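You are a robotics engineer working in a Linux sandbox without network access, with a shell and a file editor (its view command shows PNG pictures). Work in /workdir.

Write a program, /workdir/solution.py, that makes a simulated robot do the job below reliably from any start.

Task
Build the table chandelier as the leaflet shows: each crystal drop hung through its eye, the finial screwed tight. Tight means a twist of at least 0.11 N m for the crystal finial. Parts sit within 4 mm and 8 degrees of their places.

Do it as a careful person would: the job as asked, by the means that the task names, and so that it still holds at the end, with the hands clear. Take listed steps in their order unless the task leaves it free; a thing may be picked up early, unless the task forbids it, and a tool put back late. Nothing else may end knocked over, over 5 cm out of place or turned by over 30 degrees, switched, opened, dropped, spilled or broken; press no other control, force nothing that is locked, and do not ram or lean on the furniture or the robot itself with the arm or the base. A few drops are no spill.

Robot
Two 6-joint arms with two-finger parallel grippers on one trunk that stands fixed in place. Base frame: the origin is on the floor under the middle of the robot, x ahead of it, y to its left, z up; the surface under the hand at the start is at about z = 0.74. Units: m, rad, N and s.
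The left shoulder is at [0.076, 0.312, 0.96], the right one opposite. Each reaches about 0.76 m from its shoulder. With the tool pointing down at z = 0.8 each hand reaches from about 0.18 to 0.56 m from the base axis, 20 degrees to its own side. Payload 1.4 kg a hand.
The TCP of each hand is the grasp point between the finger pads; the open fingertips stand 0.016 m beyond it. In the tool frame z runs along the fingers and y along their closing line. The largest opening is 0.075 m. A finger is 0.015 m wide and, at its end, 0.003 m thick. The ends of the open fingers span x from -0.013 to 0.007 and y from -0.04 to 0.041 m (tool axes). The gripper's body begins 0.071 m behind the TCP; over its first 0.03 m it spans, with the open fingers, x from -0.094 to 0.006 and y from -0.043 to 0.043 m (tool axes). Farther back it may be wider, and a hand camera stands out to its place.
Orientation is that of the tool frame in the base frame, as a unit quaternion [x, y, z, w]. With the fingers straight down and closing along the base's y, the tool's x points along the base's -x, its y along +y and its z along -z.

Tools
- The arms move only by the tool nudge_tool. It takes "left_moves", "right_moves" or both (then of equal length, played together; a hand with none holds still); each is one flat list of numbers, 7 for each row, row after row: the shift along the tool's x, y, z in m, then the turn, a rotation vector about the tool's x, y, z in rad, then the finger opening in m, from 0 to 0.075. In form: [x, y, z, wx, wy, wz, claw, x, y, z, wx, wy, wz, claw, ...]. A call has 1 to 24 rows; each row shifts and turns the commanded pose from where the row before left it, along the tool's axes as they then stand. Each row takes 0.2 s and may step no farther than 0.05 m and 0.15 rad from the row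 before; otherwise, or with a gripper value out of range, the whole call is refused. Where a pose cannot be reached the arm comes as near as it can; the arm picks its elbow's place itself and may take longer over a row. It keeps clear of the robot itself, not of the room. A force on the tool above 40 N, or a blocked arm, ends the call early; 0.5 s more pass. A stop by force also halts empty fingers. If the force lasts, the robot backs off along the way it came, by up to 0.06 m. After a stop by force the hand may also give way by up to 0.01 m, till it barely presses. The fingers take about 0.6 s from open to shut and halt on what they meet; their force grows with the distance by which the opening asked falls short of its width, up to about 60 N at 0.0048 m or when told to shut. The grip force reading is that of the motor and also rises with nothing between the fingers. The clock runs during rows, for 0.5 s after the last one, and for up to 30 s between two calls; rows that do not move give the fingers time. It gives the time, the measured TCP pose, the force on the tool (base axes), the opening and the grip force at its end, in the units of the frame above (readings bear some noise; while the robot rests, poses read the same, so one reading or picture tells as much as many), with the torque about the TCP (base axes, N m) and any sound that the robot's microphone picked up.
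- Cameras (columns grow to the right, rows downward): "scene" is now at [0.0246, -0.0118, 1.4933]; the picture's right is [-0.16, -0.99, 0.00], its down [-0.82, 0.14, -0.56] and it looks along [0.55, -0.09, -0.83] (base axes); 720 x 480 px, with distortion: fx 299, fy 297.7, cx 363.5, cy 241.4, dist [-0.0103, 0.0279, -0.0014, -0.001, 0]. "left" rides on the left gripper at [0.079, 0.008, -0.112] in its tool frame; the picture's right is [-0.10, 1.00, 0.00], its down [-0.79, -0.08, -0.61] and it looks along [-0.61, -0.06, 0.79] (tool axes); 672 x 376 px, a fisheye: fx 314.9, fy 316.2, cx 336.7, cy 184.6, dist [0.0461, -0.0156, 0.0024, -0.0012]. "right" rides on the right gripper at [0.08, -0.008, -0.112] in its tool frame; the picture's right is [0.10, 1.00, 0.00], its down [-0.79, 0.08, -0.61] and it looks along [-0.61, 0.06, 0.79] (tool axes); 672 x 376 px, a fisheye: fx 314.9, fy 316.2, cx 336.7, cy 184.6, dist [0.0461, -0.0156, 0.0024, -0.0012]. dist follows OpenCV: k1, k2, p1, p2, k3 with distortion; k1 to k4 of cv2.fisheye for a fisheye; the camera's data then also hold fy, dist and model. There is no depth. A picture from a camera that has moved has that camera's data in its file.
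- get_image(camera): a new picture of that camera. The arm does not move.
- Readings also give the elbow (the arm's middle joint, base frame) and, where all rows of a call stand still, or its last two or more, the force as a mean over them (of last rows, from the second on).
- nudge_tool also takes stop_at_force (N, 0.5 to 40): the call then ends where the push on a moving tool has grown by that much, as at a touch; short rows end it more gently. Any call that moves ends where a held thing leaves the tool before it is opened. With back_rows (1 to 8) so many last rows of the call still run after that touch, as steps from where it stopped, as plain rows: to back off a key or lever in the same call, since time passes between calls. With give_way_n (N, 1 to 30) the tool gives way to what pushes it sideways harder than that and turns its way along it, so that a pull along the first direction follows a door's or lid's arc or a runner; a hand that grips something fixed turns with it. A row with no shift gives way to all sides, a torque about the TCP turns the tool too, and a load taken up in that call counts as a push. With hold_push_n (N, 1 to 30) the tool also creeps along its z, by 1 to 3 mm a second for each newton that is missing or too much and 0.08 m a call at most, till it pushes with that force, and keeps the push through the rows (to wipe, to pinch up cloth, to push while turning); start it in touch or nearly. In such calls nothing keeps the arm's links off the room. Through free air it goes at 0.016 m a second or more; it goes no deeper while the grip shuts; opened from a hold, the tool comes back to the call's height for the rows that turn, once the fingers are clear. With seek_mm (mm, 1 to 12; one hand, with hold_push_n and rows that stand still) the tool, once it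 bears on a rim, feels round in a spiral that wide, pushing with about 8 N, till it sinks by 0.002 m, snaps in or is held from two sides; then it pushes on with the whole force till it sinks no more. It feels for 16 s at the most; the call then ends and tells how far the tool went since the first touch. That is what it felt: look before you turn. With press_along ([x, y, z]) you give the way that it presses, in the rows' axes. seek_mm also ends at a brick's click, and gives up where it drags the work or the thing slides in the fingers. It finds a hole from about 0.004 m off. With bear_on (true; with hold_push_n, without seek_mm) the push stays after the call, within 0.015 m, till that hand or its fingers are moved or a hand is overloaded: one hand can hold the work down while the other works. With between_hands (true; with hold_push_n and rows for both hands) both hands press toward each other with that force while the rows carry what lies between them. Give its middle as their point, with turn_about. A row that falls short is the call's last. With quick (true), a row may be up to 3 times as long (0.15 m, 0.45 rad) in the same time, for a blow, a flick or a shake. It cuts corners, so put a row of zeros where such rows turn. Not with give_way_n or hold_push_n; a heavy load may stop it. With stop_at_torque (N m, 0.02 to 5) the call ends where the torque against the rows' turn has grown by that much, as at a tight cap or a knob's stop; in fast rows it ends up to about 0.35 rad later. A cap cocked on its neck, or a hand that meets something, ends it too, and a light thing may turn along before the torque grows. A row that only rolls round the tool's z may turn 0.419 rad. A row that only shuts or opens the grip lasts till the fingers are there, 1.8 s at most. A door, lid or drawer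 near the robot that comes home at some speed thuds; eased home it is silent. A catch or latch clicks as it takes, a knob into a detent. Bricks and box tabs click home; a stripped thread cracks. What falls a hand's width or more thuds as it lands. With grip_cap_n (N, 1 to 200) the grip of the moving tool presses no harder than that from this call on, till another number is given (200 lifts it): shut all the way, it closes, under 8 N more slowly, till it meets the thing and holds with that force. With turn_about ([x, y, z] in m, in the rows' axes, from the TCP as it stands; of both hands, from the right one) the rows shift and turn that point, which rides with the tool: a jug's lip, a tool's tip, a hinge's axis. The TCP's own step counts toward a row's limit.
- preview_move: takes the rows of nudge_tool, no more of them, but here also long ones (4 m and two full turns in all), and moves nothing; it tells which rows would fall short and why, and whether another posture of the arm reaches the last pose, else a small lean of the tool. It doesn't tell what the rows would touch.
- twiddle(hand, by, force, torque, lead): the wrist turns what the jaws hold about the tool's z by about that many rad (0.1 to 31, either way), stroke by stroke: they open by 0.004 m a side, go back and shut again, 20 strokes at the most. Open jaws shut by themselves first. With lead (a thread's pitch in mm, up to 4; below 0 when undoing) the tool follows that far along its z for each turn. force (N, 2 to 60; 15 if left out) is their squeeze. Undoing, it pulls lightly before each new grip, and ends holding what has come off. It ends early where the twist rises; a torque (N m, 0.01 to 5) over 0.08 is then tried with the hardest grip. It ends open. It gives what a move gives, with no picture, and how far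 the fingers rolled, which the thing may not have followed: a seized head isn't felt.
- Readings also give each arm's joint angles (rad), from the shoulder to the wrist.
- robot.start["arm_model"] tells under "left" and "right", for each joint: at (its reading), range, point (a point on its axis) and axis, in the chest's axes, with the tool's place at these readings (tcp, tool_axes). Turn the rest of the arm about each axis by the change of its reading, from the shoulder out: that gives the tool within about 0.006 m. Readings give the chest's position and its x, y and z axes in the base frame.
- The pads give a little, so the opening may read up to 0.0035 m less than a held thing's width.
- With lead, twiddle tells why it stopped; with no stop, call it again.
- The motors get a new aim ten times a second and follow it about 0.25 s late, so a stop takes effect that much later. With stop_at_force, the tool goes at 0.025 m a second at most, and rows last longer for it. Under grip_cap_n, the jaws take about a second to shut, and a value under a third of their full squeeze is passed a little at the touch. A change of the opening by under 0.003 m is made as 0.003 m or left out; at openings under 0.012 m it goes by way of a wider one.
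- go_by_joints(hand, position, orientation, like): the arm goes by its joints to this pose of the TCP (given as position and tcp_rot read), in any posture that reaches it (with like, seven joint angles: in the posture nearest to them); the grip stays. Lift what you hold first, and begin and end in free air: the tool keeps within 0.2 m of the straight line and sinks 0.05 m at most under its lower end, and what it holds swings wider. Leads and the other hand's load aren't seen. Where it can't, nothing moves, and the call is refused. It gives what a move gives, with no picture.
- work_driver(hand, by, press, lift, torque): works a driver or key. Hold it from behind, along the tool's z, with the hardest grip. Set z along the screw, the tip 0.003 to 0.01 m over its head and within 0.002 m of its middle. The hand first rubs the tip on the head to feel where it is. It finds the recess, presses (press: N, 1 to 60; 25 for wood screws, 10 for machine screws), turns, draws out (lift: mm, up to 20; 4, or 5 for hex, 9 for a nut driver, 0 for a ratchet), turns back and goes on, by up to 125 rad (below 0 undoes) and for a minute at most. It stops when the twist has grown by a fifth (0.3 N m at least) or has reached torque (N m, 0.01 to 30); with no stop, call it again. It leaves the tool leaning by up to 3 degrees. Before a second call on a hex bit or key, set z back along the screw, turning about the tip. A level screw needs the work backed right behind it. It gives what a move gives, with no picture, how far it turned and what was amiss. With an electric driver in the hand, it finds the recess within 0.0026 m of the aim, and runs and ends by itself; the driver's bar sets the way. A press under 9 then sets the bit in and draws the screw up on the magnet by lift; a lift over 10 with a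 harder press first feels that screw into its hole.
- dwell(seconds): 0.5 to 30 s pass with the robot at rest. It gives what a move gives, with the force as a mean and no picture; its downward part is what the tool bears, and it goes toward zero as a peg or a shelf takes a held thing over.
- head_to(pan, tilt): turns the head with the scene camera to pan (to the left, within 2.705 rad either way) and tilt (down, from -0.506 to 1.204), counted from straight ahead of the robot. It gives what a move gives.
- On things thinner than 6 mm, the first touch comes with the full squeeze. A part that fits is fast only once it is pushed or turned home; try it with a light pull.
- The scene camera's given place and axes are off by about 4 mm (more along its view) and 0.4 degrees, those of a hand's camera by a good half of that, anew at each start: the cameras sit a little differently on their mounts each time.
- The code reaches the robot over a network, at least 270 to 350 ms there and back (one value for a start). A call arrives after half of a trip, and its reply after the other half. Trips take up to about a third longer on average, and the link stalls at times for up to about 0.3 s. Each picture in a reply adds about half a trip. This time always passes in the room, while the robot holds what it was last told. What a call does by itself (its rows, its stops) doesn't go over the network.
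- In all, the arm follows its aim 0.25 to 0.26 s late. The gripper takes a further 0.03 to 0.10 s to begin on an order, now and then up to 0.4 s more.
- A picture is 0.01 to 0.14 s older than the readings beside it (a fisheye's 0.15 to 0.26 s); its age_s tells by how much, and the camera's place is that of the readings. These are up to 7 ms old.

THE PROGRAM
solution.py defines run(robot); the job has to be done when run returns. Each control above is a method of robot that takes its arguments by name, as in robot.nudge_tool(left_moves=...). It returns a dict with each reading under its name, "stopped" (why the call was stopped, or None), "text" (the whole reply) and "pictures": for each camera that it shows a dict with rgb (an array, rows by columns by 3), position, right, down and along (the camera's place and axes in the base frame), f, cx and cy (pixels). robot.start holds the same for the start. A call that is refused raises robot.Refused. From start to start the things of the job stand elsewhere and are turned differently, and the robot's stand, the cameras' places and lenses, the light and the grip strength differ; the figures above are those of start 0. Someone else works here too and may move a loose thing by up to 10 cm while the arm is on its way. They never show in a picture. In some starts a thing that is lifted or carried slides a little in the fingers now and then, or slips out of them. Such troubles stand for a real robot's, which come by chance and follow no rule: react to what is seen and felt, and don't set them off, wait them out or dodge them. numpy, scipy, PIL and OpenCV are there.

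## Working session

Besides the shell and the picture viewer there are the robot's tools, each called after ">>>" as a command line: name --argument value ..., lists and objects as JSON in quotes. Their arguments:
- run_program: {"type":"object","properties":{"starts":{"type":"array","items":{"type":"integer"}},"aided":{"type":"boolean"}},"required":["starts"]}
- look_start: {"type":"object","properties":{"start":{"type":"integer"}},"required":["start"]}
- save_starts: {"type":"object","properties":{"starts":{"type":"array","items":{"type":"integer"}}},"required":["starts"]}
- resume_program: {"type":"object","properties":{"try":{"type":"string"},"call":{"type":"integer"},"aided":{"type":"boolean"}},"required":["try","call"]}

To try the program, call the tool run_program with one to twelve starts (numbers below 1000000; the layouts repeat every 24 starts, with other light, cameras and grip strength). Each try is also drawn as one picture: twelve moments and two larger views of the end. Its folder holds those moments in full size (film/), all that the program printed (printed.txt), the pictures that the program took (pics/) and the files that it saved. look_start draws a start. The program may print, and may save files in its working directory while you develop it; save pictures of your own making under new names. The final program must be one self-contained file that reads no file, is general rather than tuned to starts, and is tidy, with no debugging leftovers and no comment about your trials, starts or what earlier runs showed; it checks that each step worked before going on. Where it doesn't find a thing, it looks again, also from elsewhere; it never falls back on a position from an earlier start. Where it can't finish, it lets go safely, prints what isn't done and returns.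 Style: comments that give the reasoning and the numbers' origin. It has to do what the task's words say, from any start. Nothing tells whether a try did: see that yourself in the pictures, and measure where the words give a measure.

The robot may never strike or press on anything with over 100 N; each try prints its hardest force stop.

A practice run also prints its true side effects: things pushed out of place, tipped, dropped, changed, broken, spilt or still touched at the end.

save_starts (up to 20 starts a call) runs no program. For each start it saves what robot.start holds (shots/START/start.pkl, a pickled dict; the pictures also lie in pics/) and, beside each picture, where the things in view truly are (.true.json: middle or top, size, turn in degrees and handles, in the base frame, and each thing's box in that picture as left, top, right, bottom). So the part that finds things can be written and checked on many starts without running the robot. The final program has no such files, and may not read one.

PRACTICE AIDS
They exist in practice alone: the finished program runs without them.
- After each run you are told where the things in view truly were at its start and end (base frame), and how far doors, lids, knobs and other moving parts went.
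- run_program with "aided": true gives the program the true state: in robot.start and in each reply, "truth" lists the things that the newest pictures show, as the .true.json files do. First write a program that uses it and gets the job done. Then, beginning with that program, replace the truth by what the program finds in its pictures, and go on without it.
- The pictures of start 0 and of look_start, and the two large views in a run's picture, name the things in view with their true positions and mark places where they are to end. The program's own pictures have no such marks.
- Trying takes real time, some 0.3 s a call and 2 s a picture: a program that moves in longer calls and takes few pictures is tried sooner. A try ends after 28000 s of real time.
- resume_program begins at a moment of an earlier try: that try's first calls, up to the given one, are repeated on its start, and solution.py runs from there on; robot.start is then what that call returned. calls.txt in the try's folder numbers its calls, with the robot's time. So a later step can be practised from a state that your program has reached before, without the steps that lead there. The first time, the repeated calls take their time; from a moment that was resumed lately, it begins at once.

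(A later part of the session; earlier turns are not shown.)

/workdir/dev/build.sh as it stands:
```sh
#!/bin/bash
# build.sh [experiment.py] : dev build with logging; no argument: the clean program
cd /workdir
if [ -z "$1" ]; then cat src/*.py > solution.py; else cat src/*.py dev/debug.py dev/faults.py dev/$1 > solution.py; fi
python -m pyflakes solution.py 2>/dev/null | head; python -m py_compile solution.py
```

```bash
cd /workdir && sed -n 780,815p runs/035_start89/out.txt | sed -E "s/ +/ /g" | cut -c1-260; echo ------; sed -n 92,112p runs/035_start84/out.txt | sed -E "s/ +/ /g" | cut -c1-220; echo -----; sed -n 96,112p runs/035_start90/out.txt | sed -E "s/ +/ /g" | cut -c1-220
```

```text
 513 1243.4 mv r 11 at [412. 21. 984.] [40. 18.] err [ 1.2 -0. 1.4] [ 0.1 -0.3 -0. ] dq [-1. 0. -6. 1. 2. -1.] b [-0. 2. -1. 0. -1. -1.] f [ 6. 10. 6. 7. 8. 10.] w 0.40 tw -0.02
 514 1243.4 see 514_right foot 0.00 0/3 sd [1.2 1.2 1. ] d [0. 0. 0.] [0. 0. 0.]
 514 1243.4 see 514_right small star 0.73 46/68 sd [1. 1. 1.] d [0.1 0.4 0.6] [ 0.1 -0.1 0.1]
 515 1245.9 mv r 2 at [413. 21. 969.] [40. 17.] err [-1.7 -0.1 -1.8] [-0.2 0.3 0.1] dq [ 2. -2. 10. -2. -0. 1.] b [-0. 2. -1. 0. -1. -1.] f [ 6. 10. 6. 7. 8. 10.] w 0.40 tw 0.03
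 516 1247.8 mv r 2 at [413. 21. 969.] [40. 17.] err [-0.2 0.4 -1.1] [0. 0.2 0. ] dq [ 0. 3. -1. 1. -2. 0.] b [-0. 2. -1. 0. -0. -1.] f [ 6. 10. 6. 7. 8. 10.] w 0.40 tw 0.01
 517 1247.8 see 517_right foot 0.00 0/20 sd [0.9 0.9 0.7] d [0. 0. 0.] [0. 0. 0.]
 517 1247.8 see 517_right small star 0.67 38/57 sd [0.6 0.6 0.7] d [-0.3 0.6 0.3] [-0.1 -0.1 0. ]
 517 1247.8 see 517_right see_load 0.72 46/91 sd [0.8 0.7 1. ] d [-0.4 -0.2 -0.6] [ 2.1 -1.1 -0.1]
 517 1247.8 see 517_right see_load 0.78 49/90 sd [0.8 0.7 4. ] d [-0.1 -0.3 -0.4] [ 2.1 -1.2 -0. ]
 517 1247.8 see 517_right see_load 0.79 48/89 sd [0.8 0.7 4. ] d [-0.3 -0.6 -0.3] [-1.4 3.4 0.1]
 517 1247.8 see 517_right see_load 0.71 44/90 sd [0.8 0.7 4. ] d [ 0.2 -0.2 -0.4] [ 6.1 -5.4 -0. ]
 518 1250.6 mv r 2 at [411. 20. 965.] [41. 17.] err [ 0.4 0.4 -0.1] [-0. 0. 0.] dq [ 0. 4. -7. 3. -0. -0.] b [-0. 2. -1. 0. -0. -1.] f [ 6. 10. 6. 7. 8. 10.] w 0.40 tw -0.02
 519 1254.2 mv r 10 at [411. 20. 955.] [40. 18.] err [-0.6 0.7 3.5] [0.5 0.1 0.4] dq [-1. -4. -7. 6. -9. -5.] b [-0. 2. -1. 0. -0. -1.] f [ 6. 10. 6. 7. 8. 10.] w 0.40 tw -0.01
 520 1259.2 mv r 18 at [409. 22. 955.] [-9. 18.] err [0.6 0.2 3.5] [-0. -0.5 0.4] dq [ 2. -3. -7. 3. 6. -6.] b [-0. 2. -1. 0. -0. -1.] f [ 6. 10. 6. 7. 8. 10.] w 0.40 tw 0.11
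 521 1261.8 mv r 5 at [412. 25. 968.] [-9. 20.] err [-2.1 -2. -7.6] [-1. 1.1 0.1] dq [ 0. 11. 9. 5. -1. -1.] b [-0. 2. -1. 0. -0. -1.] f [ 6. 10. 6. 7. 8. 10.] w 0.40 tw -0.01
 523 1264.3 claw r (0.0464,) -> 0.0465 0.1
Trouble with the finial: a pose is out of the right arm's reach
 523 1264.3 WITHDRAW left None 0.0294
 524 1265.4 WITHDRAW right None 0.0465
 526 1269.5 mv r 8 at [410. 23. 984.] [-9. 19.] err [ 0.4 -0.4 -0.1] [-0.1 0.1 0.1] dq [ -1. 8. -14. 9. 0. -2.] b [-0. 2. -1. 0. -0. -1.] f [ 6. 10. 6. 7. 8. 10.] w 0.00 tw 0.01
 527 1271.0 claw r (0.0464,) -> 0.0465 0.1
 528 1277.2 mv r 14 at [ 403. -23. 1028.] [87. 30.] err [-0.7 0.9 -0.2] [ 0. 0.1 -0. ] dq [ 2. 0. -0. -0. -1. 3.] b [-1. 2. -1. 0. -0. -1.] f [ 6. 10. 6. 7. 8. 10.] w 0.00 tw 0.01
 529 1277.2 see 529_right small star 0.62 29/54 sd [2.3 2.2 1.1] d [-0.4 2. 0.4] [ 0. 0. -0.2]
 529 1277.2 see 529_right finial 0.67 40/60 sd [0.9 1.1 0.9] d [ 0.8 -1.1 -0.6] [ 0.1 -0.3 -0.1]
 530 1283.5 mv r 12 at [ 369. 33. 1028.] [-3. 30.] err [0.9 0.7 2. ] [ 0.2 0. -0.1] dq [ -2. 7. -19. 10. -3. 1.] b [-0. 2. -0. 0. -0. -1.] f [ 6. 10. 6. 7. 8. 10.] w 0.00 tw 0.03
 531 1283.5 see 531_right small star 0.77 37/56 sd [1.2 1.4 1. ] d [ 0.9 -0.7 0.7] [ 0.1 -0.1 -0. ]
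 531 1283.5 see 531_right finial 0.78 47/60 sd [0.7 0.8 0.8] d [-0.2 -0.5 -0.4] [ 0.7 -0.1 0.3]
 532 1287.8 mv r 6 at [ 387. 8. 1016.] [42. 30.] err [-1.3 0.4 -0.5] [-0. 0.1 0.2] dq [ 2. -2. 5. -1. -2. -1.] b [-1. 2. -0. 0. -0. -1.] f [ 6. 10. 6. 7. 8. 10.] w 0.00 tw -0.01
 533 1287.8 see 533_right small star 0.78 39/55 sd [1. 1.1 1.1] d [0.3 0. 0.4] [ 0.1 -0.1 0. ]
 533 1287.8 see 533_right finial 0.74 49/66 sd [0.6 0.6 0.7] d [-0.2 0.5 -0. ] [-0. 0.1 0.5]
 534 1290.8 mv r 3 at [412. 21. 990.] [42. 20.] err [-0.3 0.1 0.2] [-0.1 0.1 0.1] dq [ 1. 3. -7. 6. 1. -1.] b [-1. 2. -0. 0. -0. -1.] f [ 6. 10. 6. 7. 8. 10.] w 0.00 tw -0.03
 535 1290.8 see 535_right small star 0.57 28/53 sd [0.9 0.9 0.9] d [-0.5 0.6 0.1] [ 0. 0. -0.]
 535 1290.8 see 535_right finial 0.78 59/76 sd [0.6 0.6 0.7] d [-0.3 0.2 -0.4] [-0.1 -0.2 0.1]
 536 1294.3 mv r 6 at [411. 21. 956.] [42. 20.] err [-0.2 -1. -0.5] [-0.1 0. -0. ] dq [-1. -3. 7. -3. 0. -1.] b [-0. 2. -1. 0. -0. -0.] f [ 6. 10. 6. 7. 8. 10.] w 0.00 tw -0.01
 537 1298.2 mv r 12 at [414. 21. 956.] [102. 20.] err [0.4 0.7 1.5] [-0. 0.1 0.1] dq [ 0. 11. -25. 16. -1. -2.] b [-0. 2. -1. 0. -0. -0.] f [ 6. 10. 6. 7. 8. 10.] w 0.00 tw 0.00
 538 1298.2 see 538_right small star 0.65 40/62 sd [0.9 0.9 1. ] d [-0.4 -0.6 0.2] [-0.1 0. 0. ]
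------
 66 178.3 mv r 16 at [ 570. -349. 818.] [21. 35.] err [-0.5 3.6 1.7] [-0.1 0. -0.2] dq [ 8. -7. 5. 0. 8. 10.] b [-0. -2. -1. -0. -3. -1.] f [ 7. 11. 8. 10. 8. 7.] w 0.00 tw -0.04
 67 178.3 see 067_right large star 0.77 194/365 sd [1. 1. 1.1] d [-0.2 -0.6 0.3] [-0. -0.1 -0. ]
 68 180.7 mv r 2 at [ 570. -349. 819.] [20. 34.] err [-0.2 1. -0.8] [0.2 0.1 0.1] dq [ 1. 2. 0. -0. -3. 1.] b [-0. -2. -1. -0. -2. -2.] f [ 7. 11. 8. 10. 8. 7.] w 0.00 tw -0.04
 69 183.6 mv r 7 at [ 570. -349. 773.] [21. 35.] err [-0.2 1. -0.3] [0.2 0.1 0.1] dq [ 1. 0. 0. 0. -3. 1.] b [-0. -2. -1. -0. -2. -2.] f [ 7. 11. 8. 10. 8. 8.] w 0.00 tw -0.03
 70 183.6 see 070_right large star 0.69 240/376 sd [0.7 0.8 0.8] d [-0.2 1.3 -0.6] [0.1 0.1 0.1]
 71 186.2 claw r (0, 35) -> 0.0258 30.6
 72 190.2 mv r 12 at [ 570. -349. 808.] [21. 35.] err [ 3.1 -0.3 4. ] [-0.1 -0.6 0. ] dq [ 0. -3. -7. -0. 0. 0.] b [-0. -1. -0. -0. -2. -2.] f [ 7. 11. 8. 10. 8. 8.] w 0.92 tw 0.02
 73 190.2 see 073_right see_load 0.78 259/373 sd [1. 0.6 1. ] d [ 0.2 -0.1 -0.4] [-0.3 -0.1 -0.3]
 73 190.2 see 073_right see_load 0.77 258/376 sd [1. 0.6 4.6] d [ 0.3 -0. -0.4] [-0.3 -0.1 -0.2]
 73 190.2 see 073_right see_load 0.72 258/398 sd [1. 0.6 4.6] d [ 0.3 0.2 -0.4] [-2.7 6.5 -0.1]
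 73 190.2 see 073_right see_load 0.72 228/352 sd [1. 0.6 4.6] d [ 0.3 -0.1 -0.5] [ 2.3 -6.6 -0.2]
 74 196.1 ! nudge_tool stopped in row 12 (right hand): the held thing left the tool; the commanded pose is now the measured one stopped in row 12 (right hand): the held thing left the tool; the commanded pose is now the 
Trouble with the large star: the right arm was stopped: stopped in row 12 (right hand): the held thing left the tool; the commanded pose is now the measured one
 74 196.1 WITHDRAW left None 0.075
 75 197.2 WITHDRAW right large star 0.0
 77 199.5 claw r (0.014,) -> 0.014 0.2
 78 205.0 mv r 19 at [ 220. -530. 1000.] [-45. 0.] err [ 2. -1.4 4. ] [-0.7 -0.7 0.2] dq [ 1. -6. -12. 0. -3. -3.] b [-0. -1. 0. -0. -2. -2.] f [ 7. 11. 8. 10. 8. 8.] w 0.00 tw -0.01
 80 206.3 see 080_scene mat 0.99 98/99 sd [5. 5. 0.3] d [ 0.4 -0.5 0. ] [ 0. -0. 0.2]
 80 206.3 see 080_scene rack 0.92 220/238 sd [5. 5. 0.3] d [-0. 0. 0.] [-0. -0. 0.]
 80 206.3 see 080_scene leaflet 0.64 102/159 sd [5. 5. 0.3] d [ 0. 0.2 -0. ] [-0. -0. -0.1]
 80 206.3 see 080_scene foot 0.79 27/34 sd [5. 5. 0.3] d [-4. 2.1 0. ] [-0. 0. 0.2]
-----
 71 172.3 mv r 7 at [ 517. -281. 773.] [-34. 35.] err [0. 0.8 0. ] [ 0. -0.1 0.2] dq [ 2. -1. 2. -3. -1. -2.] b [-0. -1. -1. 1. 2. -0.] f [ 5. 11. 9. 9. 8. 10.] w 0.00 tw 0.07
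 72 172.3 see 072_right large star 0.59 165/320 sd [0.8 0.8 0.8] d [ 0.1 -0.1 0.1] [ 0. -0.1 -0. ]
 73 174.7 claw r (0, 35) -> 0.0259 33.2
 74 178.6 mv r 12 at [ 516. -280. 808.] [-33. 35.] err [1.8 0.4 2. ] [ 0. -0.3 -0. ] dq [ 0. -1. -7. 3. 0. 1.] b [-0. -1. -1. 1. 2. -0.] f [ 5. 11. 9. 9. 8. 10.] w 0.95 tw 0.01
 75 178.6 see 075_right see_load 0.63 191/339 sd [0.9 0.7 1. ] d [ 0.3 0.1 -0.1] [ 0. -0.4 0. ]
 75 178.6 see 075_right see_load 0.62 190/339 sd [0.9 0.7 4.6] d [ 0.3 0.1 -0.1] [ 0. -0.4 0. ]
 75 178.6 see 075_right see_load 0.59 200/375 sd [0.9 0.7 4.6] d [-0.1 0. 0.2] [ 3.7 5.5 -0.3]
 75 178.6 see 075_right see_load 0.64 184/316 sd [0.9 0.7 4.6] d [ 0.9 -0.3 -0.3] [-3.9 -6.2 -0.1]
 76 184.8 mv r 15 at [ 439. -128. 929.] [15. 32.] err [-0.3 -0.2 0.6] [-0. -0.1 -0. ] dq [ 0. -3. 2. -0. 1. -0.] b [-0. -0. -1. 1. 2. -0.] f [ 5. 11. 9. 9. 8. 10.] w 0.94 tw -0.04
 77 187.1 ! nudge_tool stopped in row 6 (right hand): the held thing left the tool; the commanded pose is now the measured one heard: thud | stopped in row 6 (right hand): the held thing left the tool; the commanded pose
Trouble with the large star: the right arm was stopped: stopped in row 6 (right hand): the held thing left the tool; the commanded pose is now the measured one
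 77 187.1 WITHDRAW left None 0.0751
 78 188.1 WITHDRAW right large star 0.0
 80 190.4 claw r (0.014,) -> 0.014 0.1
 81 195.9 mv r 19 at [ 220. -530. 1000.] [-45. 0.] err [ 0.5 0.5 -0.4] [0. 0.2 0.2] dq [4. 2. 0. 1. 2. 0.] b [-0. -0. -1. 1. 1. -0.] f [ 5. 11. 9. 9. 8. 10.] w 0.00 tw -0.05
 83 197.2 see 083_scene mat 0.96 86/90 sd [5. 5. 0.3] d [-0.4 0.9 -0. ] [ 0. -0. -0.3]
 83 197.2 see 083_scene rack 0.95 210/221 sd [5. 5. 0.3] d [ 0.1 -0. -0. ] [-0. -0. 0.]
```

```bash
cd /workdir && cat src/50_hand.py
```

```text
# ---------------------------------------------------------------------------
# Moving an arm. Its joints are soft and stick, so each is led by as much as its
# friction holds it back, and the readings at the end of each move teach how
# much that is.
# ---------------------------------------------------------------------------

class Trouble(Exception):
    """A step did not go as planned."""


class NoWay(Trouble):
    """A move was not made, as it is out of reach or would hit something."""


class Lost(Trouble):
    def __init__(self, thing):
        super().__init__(f"the {thing.name} is not where it was believed to be")
        self.thing = thing


class Missed(Trouble):
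    def __init__(self, thing):
        super().__init__(f"the fingers missed the {thing.name}")
        self.thing = thing


def surface(parts, spacing):
    """Points all over these parts, about `spacing` apart, their corners included."""
    corners, found = [], []
    for part in parts:
        points = carry(part.at, part.points)
        (corners if len(points) <= 8 else found).append(points)
        for a, b, c in points[ConvexHull(points).simplices]:
            steps = np.linspace(0, 1, int(2 * max(norm(b - a), norm(c - a)) / spacing) + 2)
            u, v = (w[np.add.outer(steps, steps) < 1.0001] for w in np.meshgrid(steps, steps))
            found.append(a + np.outer(u, b - a) + np.outer(v, c - a))
    found = np.vstack(found)
    return np.vstack([*corners, found[np.unique(np.floor(found / spacing), axis=0, return_index=True)[1]]])


def eased(path, lengths, per_row):
    """Rows along a path of joint angles, starting and ending slowly, at most `per_row` of its length each."""
    along = np.r_[0, np.cumsum(lengths)]
    times = np.linspace(0, 1, max(2, int(np.ceil(1.5 * along[-1] / per_row))) + 1)
    return np.transpose([np.interp(along[-1] * times ** 2 * (3 - 2 * times), along, joint) for joint in path.T])


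class Hold:
    """How a thing is gripped: the point of it that comes between the pads, how far that lies beyond the TCP
    along the fingers, its width, the room left on either side before closing, the squeeze and its weight in N."""

    def __init__(self, height, beyond, width, margin, force, weight):
        self.height, self.beyond, self.width, self.force, self.weight = height, beyond, width, force, weight
        self.opening = width + 2 * margin

    def grip(self, pitch):
        """The tool's pose in the thing's frame."""
        return pose(self.height * Z, attitude(0, pitch)) @ pose(-self.beyond * Z)

    def fits(self, opening):
        """The pads give by up to 3.5 mm."""
        return -4 * MM < opening - self.width < 2.5 * MM


# The foot's weight calls for the hardest grip, the others get 35 times their weight or more.
STEM_HOLD = Hold(0.145, 3 * MM, STEM_SIDE, 8 * MM, 200, 7.2)
LARGE_STAR_HOLD = Hold(14 * MM, 10 * MM, 2 * HUB_RADIUS, 7 * MM, 35, 0.95)
SMALL_STAR_HOLD = Hold(14 * MM, 10 * MM, 2 * HUB_RADIUS, 7 * MM, 35, 0.5)
SPACER_HOLD = Hold(3 * MM, 7 * MM, 2 * SPACER_RADIUS, 7 * MM, 25, 0.45)
FINIAL_HOLD = Hold(0, 7 * MM, 2 * FINIAL_RADIUS, 8 * MM, 25, 0.4)
BEAD_HOLD = Hold(0, 11 * MM, 2 * BEAD_RADIUS, 6 * MM, 45, 0.15)      # firmly, or the bead rolls between the pads


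class Load:
    """What a hand holds: a thing and its riders, its pose in the tool's frame, and what it rested on."""

    def __init__(self, things, parts, grip, origin):
        self.things, self.thing, self.parts, self.grip, self.origin = things, things[0], parts, grip, origin
        self.weight = sum(thing.hold.weight for thing in things)
        self.taken = grip       # the grip as it was at first
        self.fitting = None     # where it is going
        self.points = surface(parts, 6 * MM)


class Drive(Belief):
    """By how much each joint's command has to lead it, in rad: a bias, its friction
    in the way it goes, and the sag under a load. The first values were measured."""

    STIFFNESS = np.array([80, 80, 80, 10, 10, 10])      # N m a rad
    SAG = np.array([0, 0.5, 0.6, 0, 7, 0]) * 1e-3       # rad for each N m of the arm's own weight
    BINDING = np.array([0, 1.6, 1.1, 4, 0, 0]) * 1e-3   # rad more of friction for each N m that a joint bears

    def __init__(self, linkage):
        super().__init__()
        self.linkage = linkage
        self.bias = self.add(np.full(6, 0.0015))
        self.friction = self.add(np.full(6, 0.0015), np.array([5.5, 8.5, 6.2, 8, 10, 8.5]) * 1e-3)
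        self.weight = self.add([0.0])

    def bear(self, newtons):
        self.fade(self.weight, 0.0, [[(0.1 * newtons) ** 2]])
        self.values[self.weight] = newtons

    def jacobian(self, q):
        T, points, axes = self.linkage.forward(q)
        return np.c_[np.cross(axes, T[:3, 3] - points), axes].T

    def scatter(self, q):
        """Each move misses by 0.7 mm at the tool and 0.0015 rad in each joint. These are the joints' shares of it."""
        return np.c_[0.7 * MM * np.linalg.inv(self.jacobian(q))[:, :3], 0.0015 * np.eye(6)]

    def slopes(self, q, way):
        return np.c_[np.eye(6), np.diag(way), self.jacobian(q)[2] / self.STIFFNESS]

    def lead(self, q, way):
        own, slopes = self.linkage.weight_torques(q), self.slopes(q, way)
        borne = own + self.values[self.weight] * slopes[:, -1] * self.STIFFNESS
        return slopes @ self.values - self.SAG * own + self.BINDING * np.abs(borne) * way

    def learn(self, q, way, short, moved, last_step):
        """A joint that stayed put tells something only if it was led enough to move; one that came in fast, little."""
        self.fade(self.bias, 1.0, 0.0002 ** 2 * np.eye(6))
        before, deviations = self.values.copy(), np.hypot(norm(self.scatter(q)), 0.1 * last_step)
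        for k, slopes in enumerate(self.slopes(q, way)):
            if way[k] and (moved[k] or short[k] * way[k] > 0):
                self.measure(slopes, np.clip(short[k], -0.02, 0.02) - slopes @ (self.values - before), deviations[k])


class Hand(ArmModel):
    OPEN = 0.075
    ROWS = 24               # at most, in one call
    LAG = np.array([0, 0, 0, 0.7, 0.7, 0.6])     # rows by which the wrist's joints trail the others
    FINGER_POINTS = surface(gripper_parts(0, 1)[-3:], 6 * MM)
    BODY_POINTS = surface(gripper_parts(0, 1)[:2] + CAMERA_PARTS + [FINGER_RACKS], 9 * MM)

    def __init__(self, name, robot, belief):
        super().__init__(name, robot.start, belief)
        self.robot, self.load, self.drive = robot, None, Drive(self.linkage)
        self.reply = robot.start
        self.command = self.read_pose()
        self.claw = self.OPEN
        self.calibrated = False
        self.whence = self.tool     # where it was before its last call
        self.safe_height = 0.0      # while it works in a tight place: how far it has to rise to be free

    @property
    def opening(self):
        return self.reply[self.name + "_gripper_width"]

    @property
    def true_q(self):
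        return self.q + self.errors(self.q, self.last_way)

    @property
    def held(self):
        """The pose of its load."""
        return self.tool @ self.load.grip

    def bearing(self, place):
        """The direction in which the arm points to reach a place."""
        return np.arctan2(*(place - self.linkage.base)[1::-1])

    def read_pose(self):
        R = Rotation.from_quat(self.reply[self.name + "_tcp_rot"]).as_matrix()
        return pose(self.reply[self.name + "_position"], R)

    def read(self, reply, by_way_of=()):
        """Take in a reply. The readings planned on the way tell which way each joint last went."""
        self.reply = reply
        q = self.linkage.angles(reply[self.name + "_joint angles"])
        for k, planned in enumerate(by_way_of):
            self.moved_to(planned + (q - by_way_of[-1]) * k / len(by_way_of))
        self.moved_to(q)

    def anchor(self):
        """Rows are steps from the commanded pose, which no reading tells. Where it
        is in doubt, it is set anew to where the hand stands."""
        self.command = self.read_pose()
        self.read(self.robot.go_by_joints(hand=self.name, position=self.command[:3, 3].tolist(),
                                          orientation=Rotation.from_matrix(self.command[:3, :3]).as_quat().tolist(),
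                                          like=self.reply[self.name + "_joint angles"]))

    def send(self, commands, by_way_of=(), **options):
        """Command these poses, one a row. The robot rounds rows to four decimals, so the same is done here."""
        rows, self.whence = [], self.tool
        for T in commands:
            before, change = self.command, change_between(self.command, T)
            count = int(max(norm(change[:3]) / 0.048, norm(change[3:]) / 0.145)) + 1     # a row's limits: 0.05, 0.15
            for k in range(1, count + 1):
                step = change_between(np.eye(4), inverse(self.command) @ changed(before, change * k / count)).round(4)
                self.command = self.command @ changed(np.eye(4), step)
                rows.append([*step, self.claw])
        for first in range(0, len(rows), self.ROWS):
            moves = np.ravel(rows[first:first + self.ROWS]).tolist()
            reply = self.robot.nudge_tool(**{self.name + "_moves": moves}, **options)
            if reply["stopped"] or "out of reach" in reply["text"]:
                self.read(reply)
                raise Trouble(f"the {self.name} arm was stopped: {reply['stopped'] or 'out of reach'}")
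        self.read(reply, by_way_of)
        if self.load and not self.load.thing.hold.fits(self.opening):
            raise Trouble(f"the {self.load.thing.name} has slipped out")

    def follow(self, path, free=True):
        """Go through these true joint angles, one a row, the first being the present
        ones. A move is `free` if neither the hand nor its load is meant to touch anything."""
        path, start = np.vstack([path, path[-1], path[-1]]), self.q
        lash, way, readings, commands = self.last_way, np.zeros(6), [], []
        idle = np.ptp(path, axis=0) < self.STEP
        for before, q, after in zip(np.vstack([path[0], path]), path, path[1:]):
            # The slack is taken up a row ahead, and a joint that stops stays led the way it went.
            step = np.where(idle, 0, after - q)
            way = np.where(np.abs(step) > 5e-5, np.sign(step), way)
            lash = np.where(way == 0, lash, way)
            readings.append(np.where(idle, self.q, q - self.errors(q, lash)))
            commands.append(readings[-1] + self.drive.lead(q, way) + self.LAG * (after - before) / 2)
        # The last row lets up, so that nothing creeps on while a picture is taken.
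        commands += [commands[-1], readings[-1] + self.drive.lead(path[-1], 0 * way)]
        self.send([self.linkage.forward(q)[0] for q in commands], readings)
        if free:
            short = readings[-1] - self.q
            # Friction alone holds a stretched arm back by up to 15 mm; more than that means it has met something.
            if norm(self.drive.jacobian(self.q)[:3] @ short) > 18 * MM:
                raise Trouble(f"the {self.name} arm does not get where it is sent")
            self.drive.learn(self.q, way, short, np.abs(self.q - start) > 0.002, path[-3] - path[-4])

    def rest(self):
        """Stop pressing on anything: aim at where the hand stands."""
        self.send([self.linkage.forward(self.q + self.drive.lead(self.q, np.zeros(6)))[0]])

    def lengths(self, path):
        """Of a path's steps, as the way of the tool plus 0.2 m for each rad that it turns."""
        poses = [self.linkage.forward(q)[0] for q in path]
        changes = np.array([change_between(a, b) for a, b in zip(poses, poses[1:])])
        return np.hypot(norm(changes[:, :3]), 0.2 * norm(changes[:, 3:])) + 1e-9

    def run(self, path, speed, free=True):
        """Along a dense path of true joint angles, at up to `speed` m a second."""
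        lengths = self.lengths(path)
        # A row takes 0.2 s. A way too long for one call is gone in pieces that each start and end slowly.
        pieces = int(1.5 * lengths.sum() / (0.2 * speed) / (self.ROWS - 6)) + 1
        ends = np.searchsorted(np.cumsum(lengths), np.arange(1, pieces) * lengths.sum() / pieces) + 1
        for first, last in zip([0, *ends], [*ends, len(lengths)]):
            self.follow(eased(path[first:last + 1], lengths[first:last], 0.2 * speed), free)

    def line(self, start, end):
        """True joint angles along the straight way between two tool poses, or None if out of reach."""
        change = change_between(start, end)
        count = int(max(norm(change[:3]) / (8 * MM), norm(change[3:]) / 0.05)) + 2
        solved = [self.solve(changed(start, change * share)) for share in np.linspace(0, 1, count)]
        if min(room for _, room in solved[1:]) > 0.02:
            return np.array([q for q, _ in solved])

    def slide(self, T, speed=0.06, free=True):
        """Go straight to a true pose."""
        path = self.line(self.tool, T)
        if path is None:
            raise NoWay(f"a pose is out of the {self.name} arm's reach")
        self.run(path, speed, free)

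    def swing(self, T, pivot, angle, speed):
        """From pose T round the vertical through a point."""
        angles = np.linspace(0, angle, int(abs(angle) / (5 * DEG)) + 2)
        self.run(np.array([self.solve(swung(T, pivot, a))[0] for a in angles]), speed, free=False)

    def rises(self, newtons):
        """Whether the hand makes half of the way that this upward force would take it. The arm is stiffer
        along the fingers than across, so merely aiming higher would also drag a fixed thing sideways."""
        height, lever = self.tool[2, 3], self.drive.jacobian(self.q)[2]
        step = newtons * lever / self.drive.STIFFNESS
        self.run(np.linspace(self.true_q, self.true_q + step, 5), 0.025, free=False)
        return self.tool[2, 3] - height > lever @ step / 2

    def miss(self, T, point):
        """The shift that takes a point of the tool to where it would be at pose T, and
        the turn that is missing, as the shift which it causes 25 mm away."""
        tool = self.tool
        return np.r_[carry(T, point) - carry(tool, point), 0.025 * change_between(tool, T)[3:]]

    def off(self, T, point=(0, 0, 0)):
        return norm(self.miss(T, point))

    def settle(self, T, within=0.8 * MM, point=(0, 0, 0), upright=1.0, tries=6):
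        """Correct what a move has missed. Each joint that moves adds its own scatter, so only
        those are moved that are worth it. `upright` is how much an error in height counts."""
        weights = np.array([1, 1, upright, 1, 1, 1])
        for _ in range(tries):
            miss = weights * self.miss(T, point)
            if norm(miss) <= within:
                return
            if norm(miss) > 6 * MM:
                self.slide(T)
                continue
            tool, points, axes = self.frames()
            effects = weights * np.c_[np.cross(axes, carry(tool, point) - points), 0.025 * axes]
            options, scatter = [], self.drive.scatter(self.q)
            for chosen in np.array(list(product((0, 1), repeat=6))[1:]):
                some = chosen[:, None] * effects
                steps = np.linalg.solve(some @ some.T + 1e-4 * np.eye(6), some @ miss)
                options.append((norm(miss - steps @ some) ** 2 + np.sum((some.T @ scatter) ** 2), steps))
            left, steps = min(options, key=lambda option: option[0])
            if left > 0.8 * miss @ miss:
                return
            self.follow([self.true_q, self.true_q + steps])

    def set_claw(self, opening, force=None):
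        self.claw = opening
        self.send([self.command] * (3 if force else 1), **({"grip_cap_n": force} if force else {}))

    def hull(self, opening, with_load=True):
        """Points on the gripper and its load in the tool's frame, and how much room each needs beyond the rest."""
        finger = self.FINGER_POINTS + opening / 2 * Y
        points = [finger, finger * [1, -1, 1], self.BODY_POINTS * [1, self.side, 1]]
        if self.load and with_load:
            points.append(carry(self.load.grip, self.load.points))
        # An error in the tool's turn tells the more, the farther back on the gripper a point lies.
        extra = [np.clip(-0.08 * some[:, 2] - 1 * MM, 0, 8 * MM) * (k < 3) for k, some in enumerate(points)]
        return np.vstack(points), np.concatenate(extra)

    def links(self):
        """The whole arm as an obstacle to the other one: parts in the base frame."""
        T, points, _ = self.frames()
        parts = [part.moved(T) for part in gripper_parts(self.opening, self.side) + CAMERA_PARTS]
        width = mm(-45, 45)     # of the thickest link
        return parts + [block("dark", width, width, (-0.03, norm(b - a) + 0.03), pose(a, turn_between(Z, b - a)))
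                        for a, b in zip(points[1:4], points[2:5])]
```

```bash
cd /workdir && dev/build.sh && wc -l solution.py && grep -n "pickle\|open(\|imwrite\|truth\|import " solution.py; grep -n "print(" solution.py; awk 'length>120' solution.py | wc -l; md5sum solution.py; cp solution.py /workdir/solution_clean_036.py
```

```text
2313 solution.py
13:from contextlib import suppress
14:from itertools import product
16:import cv2
17:import numpy as np
18:from scipy.spatial import ConvexHull
19:from scipy.spatial.transform import Rotation
2259:                print(f"Trouble with the {thing.name}: {trouble}")
2303:        print(f"Gave up: {trouble}")
2308:            print(f"The {hand.name} hand could not leave: {trouble}")
2313:    print("Not done: " + "; ".join(undone) if undone else "The chandelier is built.")
0
3f534b2016e68cb37d14cfaed69ac055  solution.py
```

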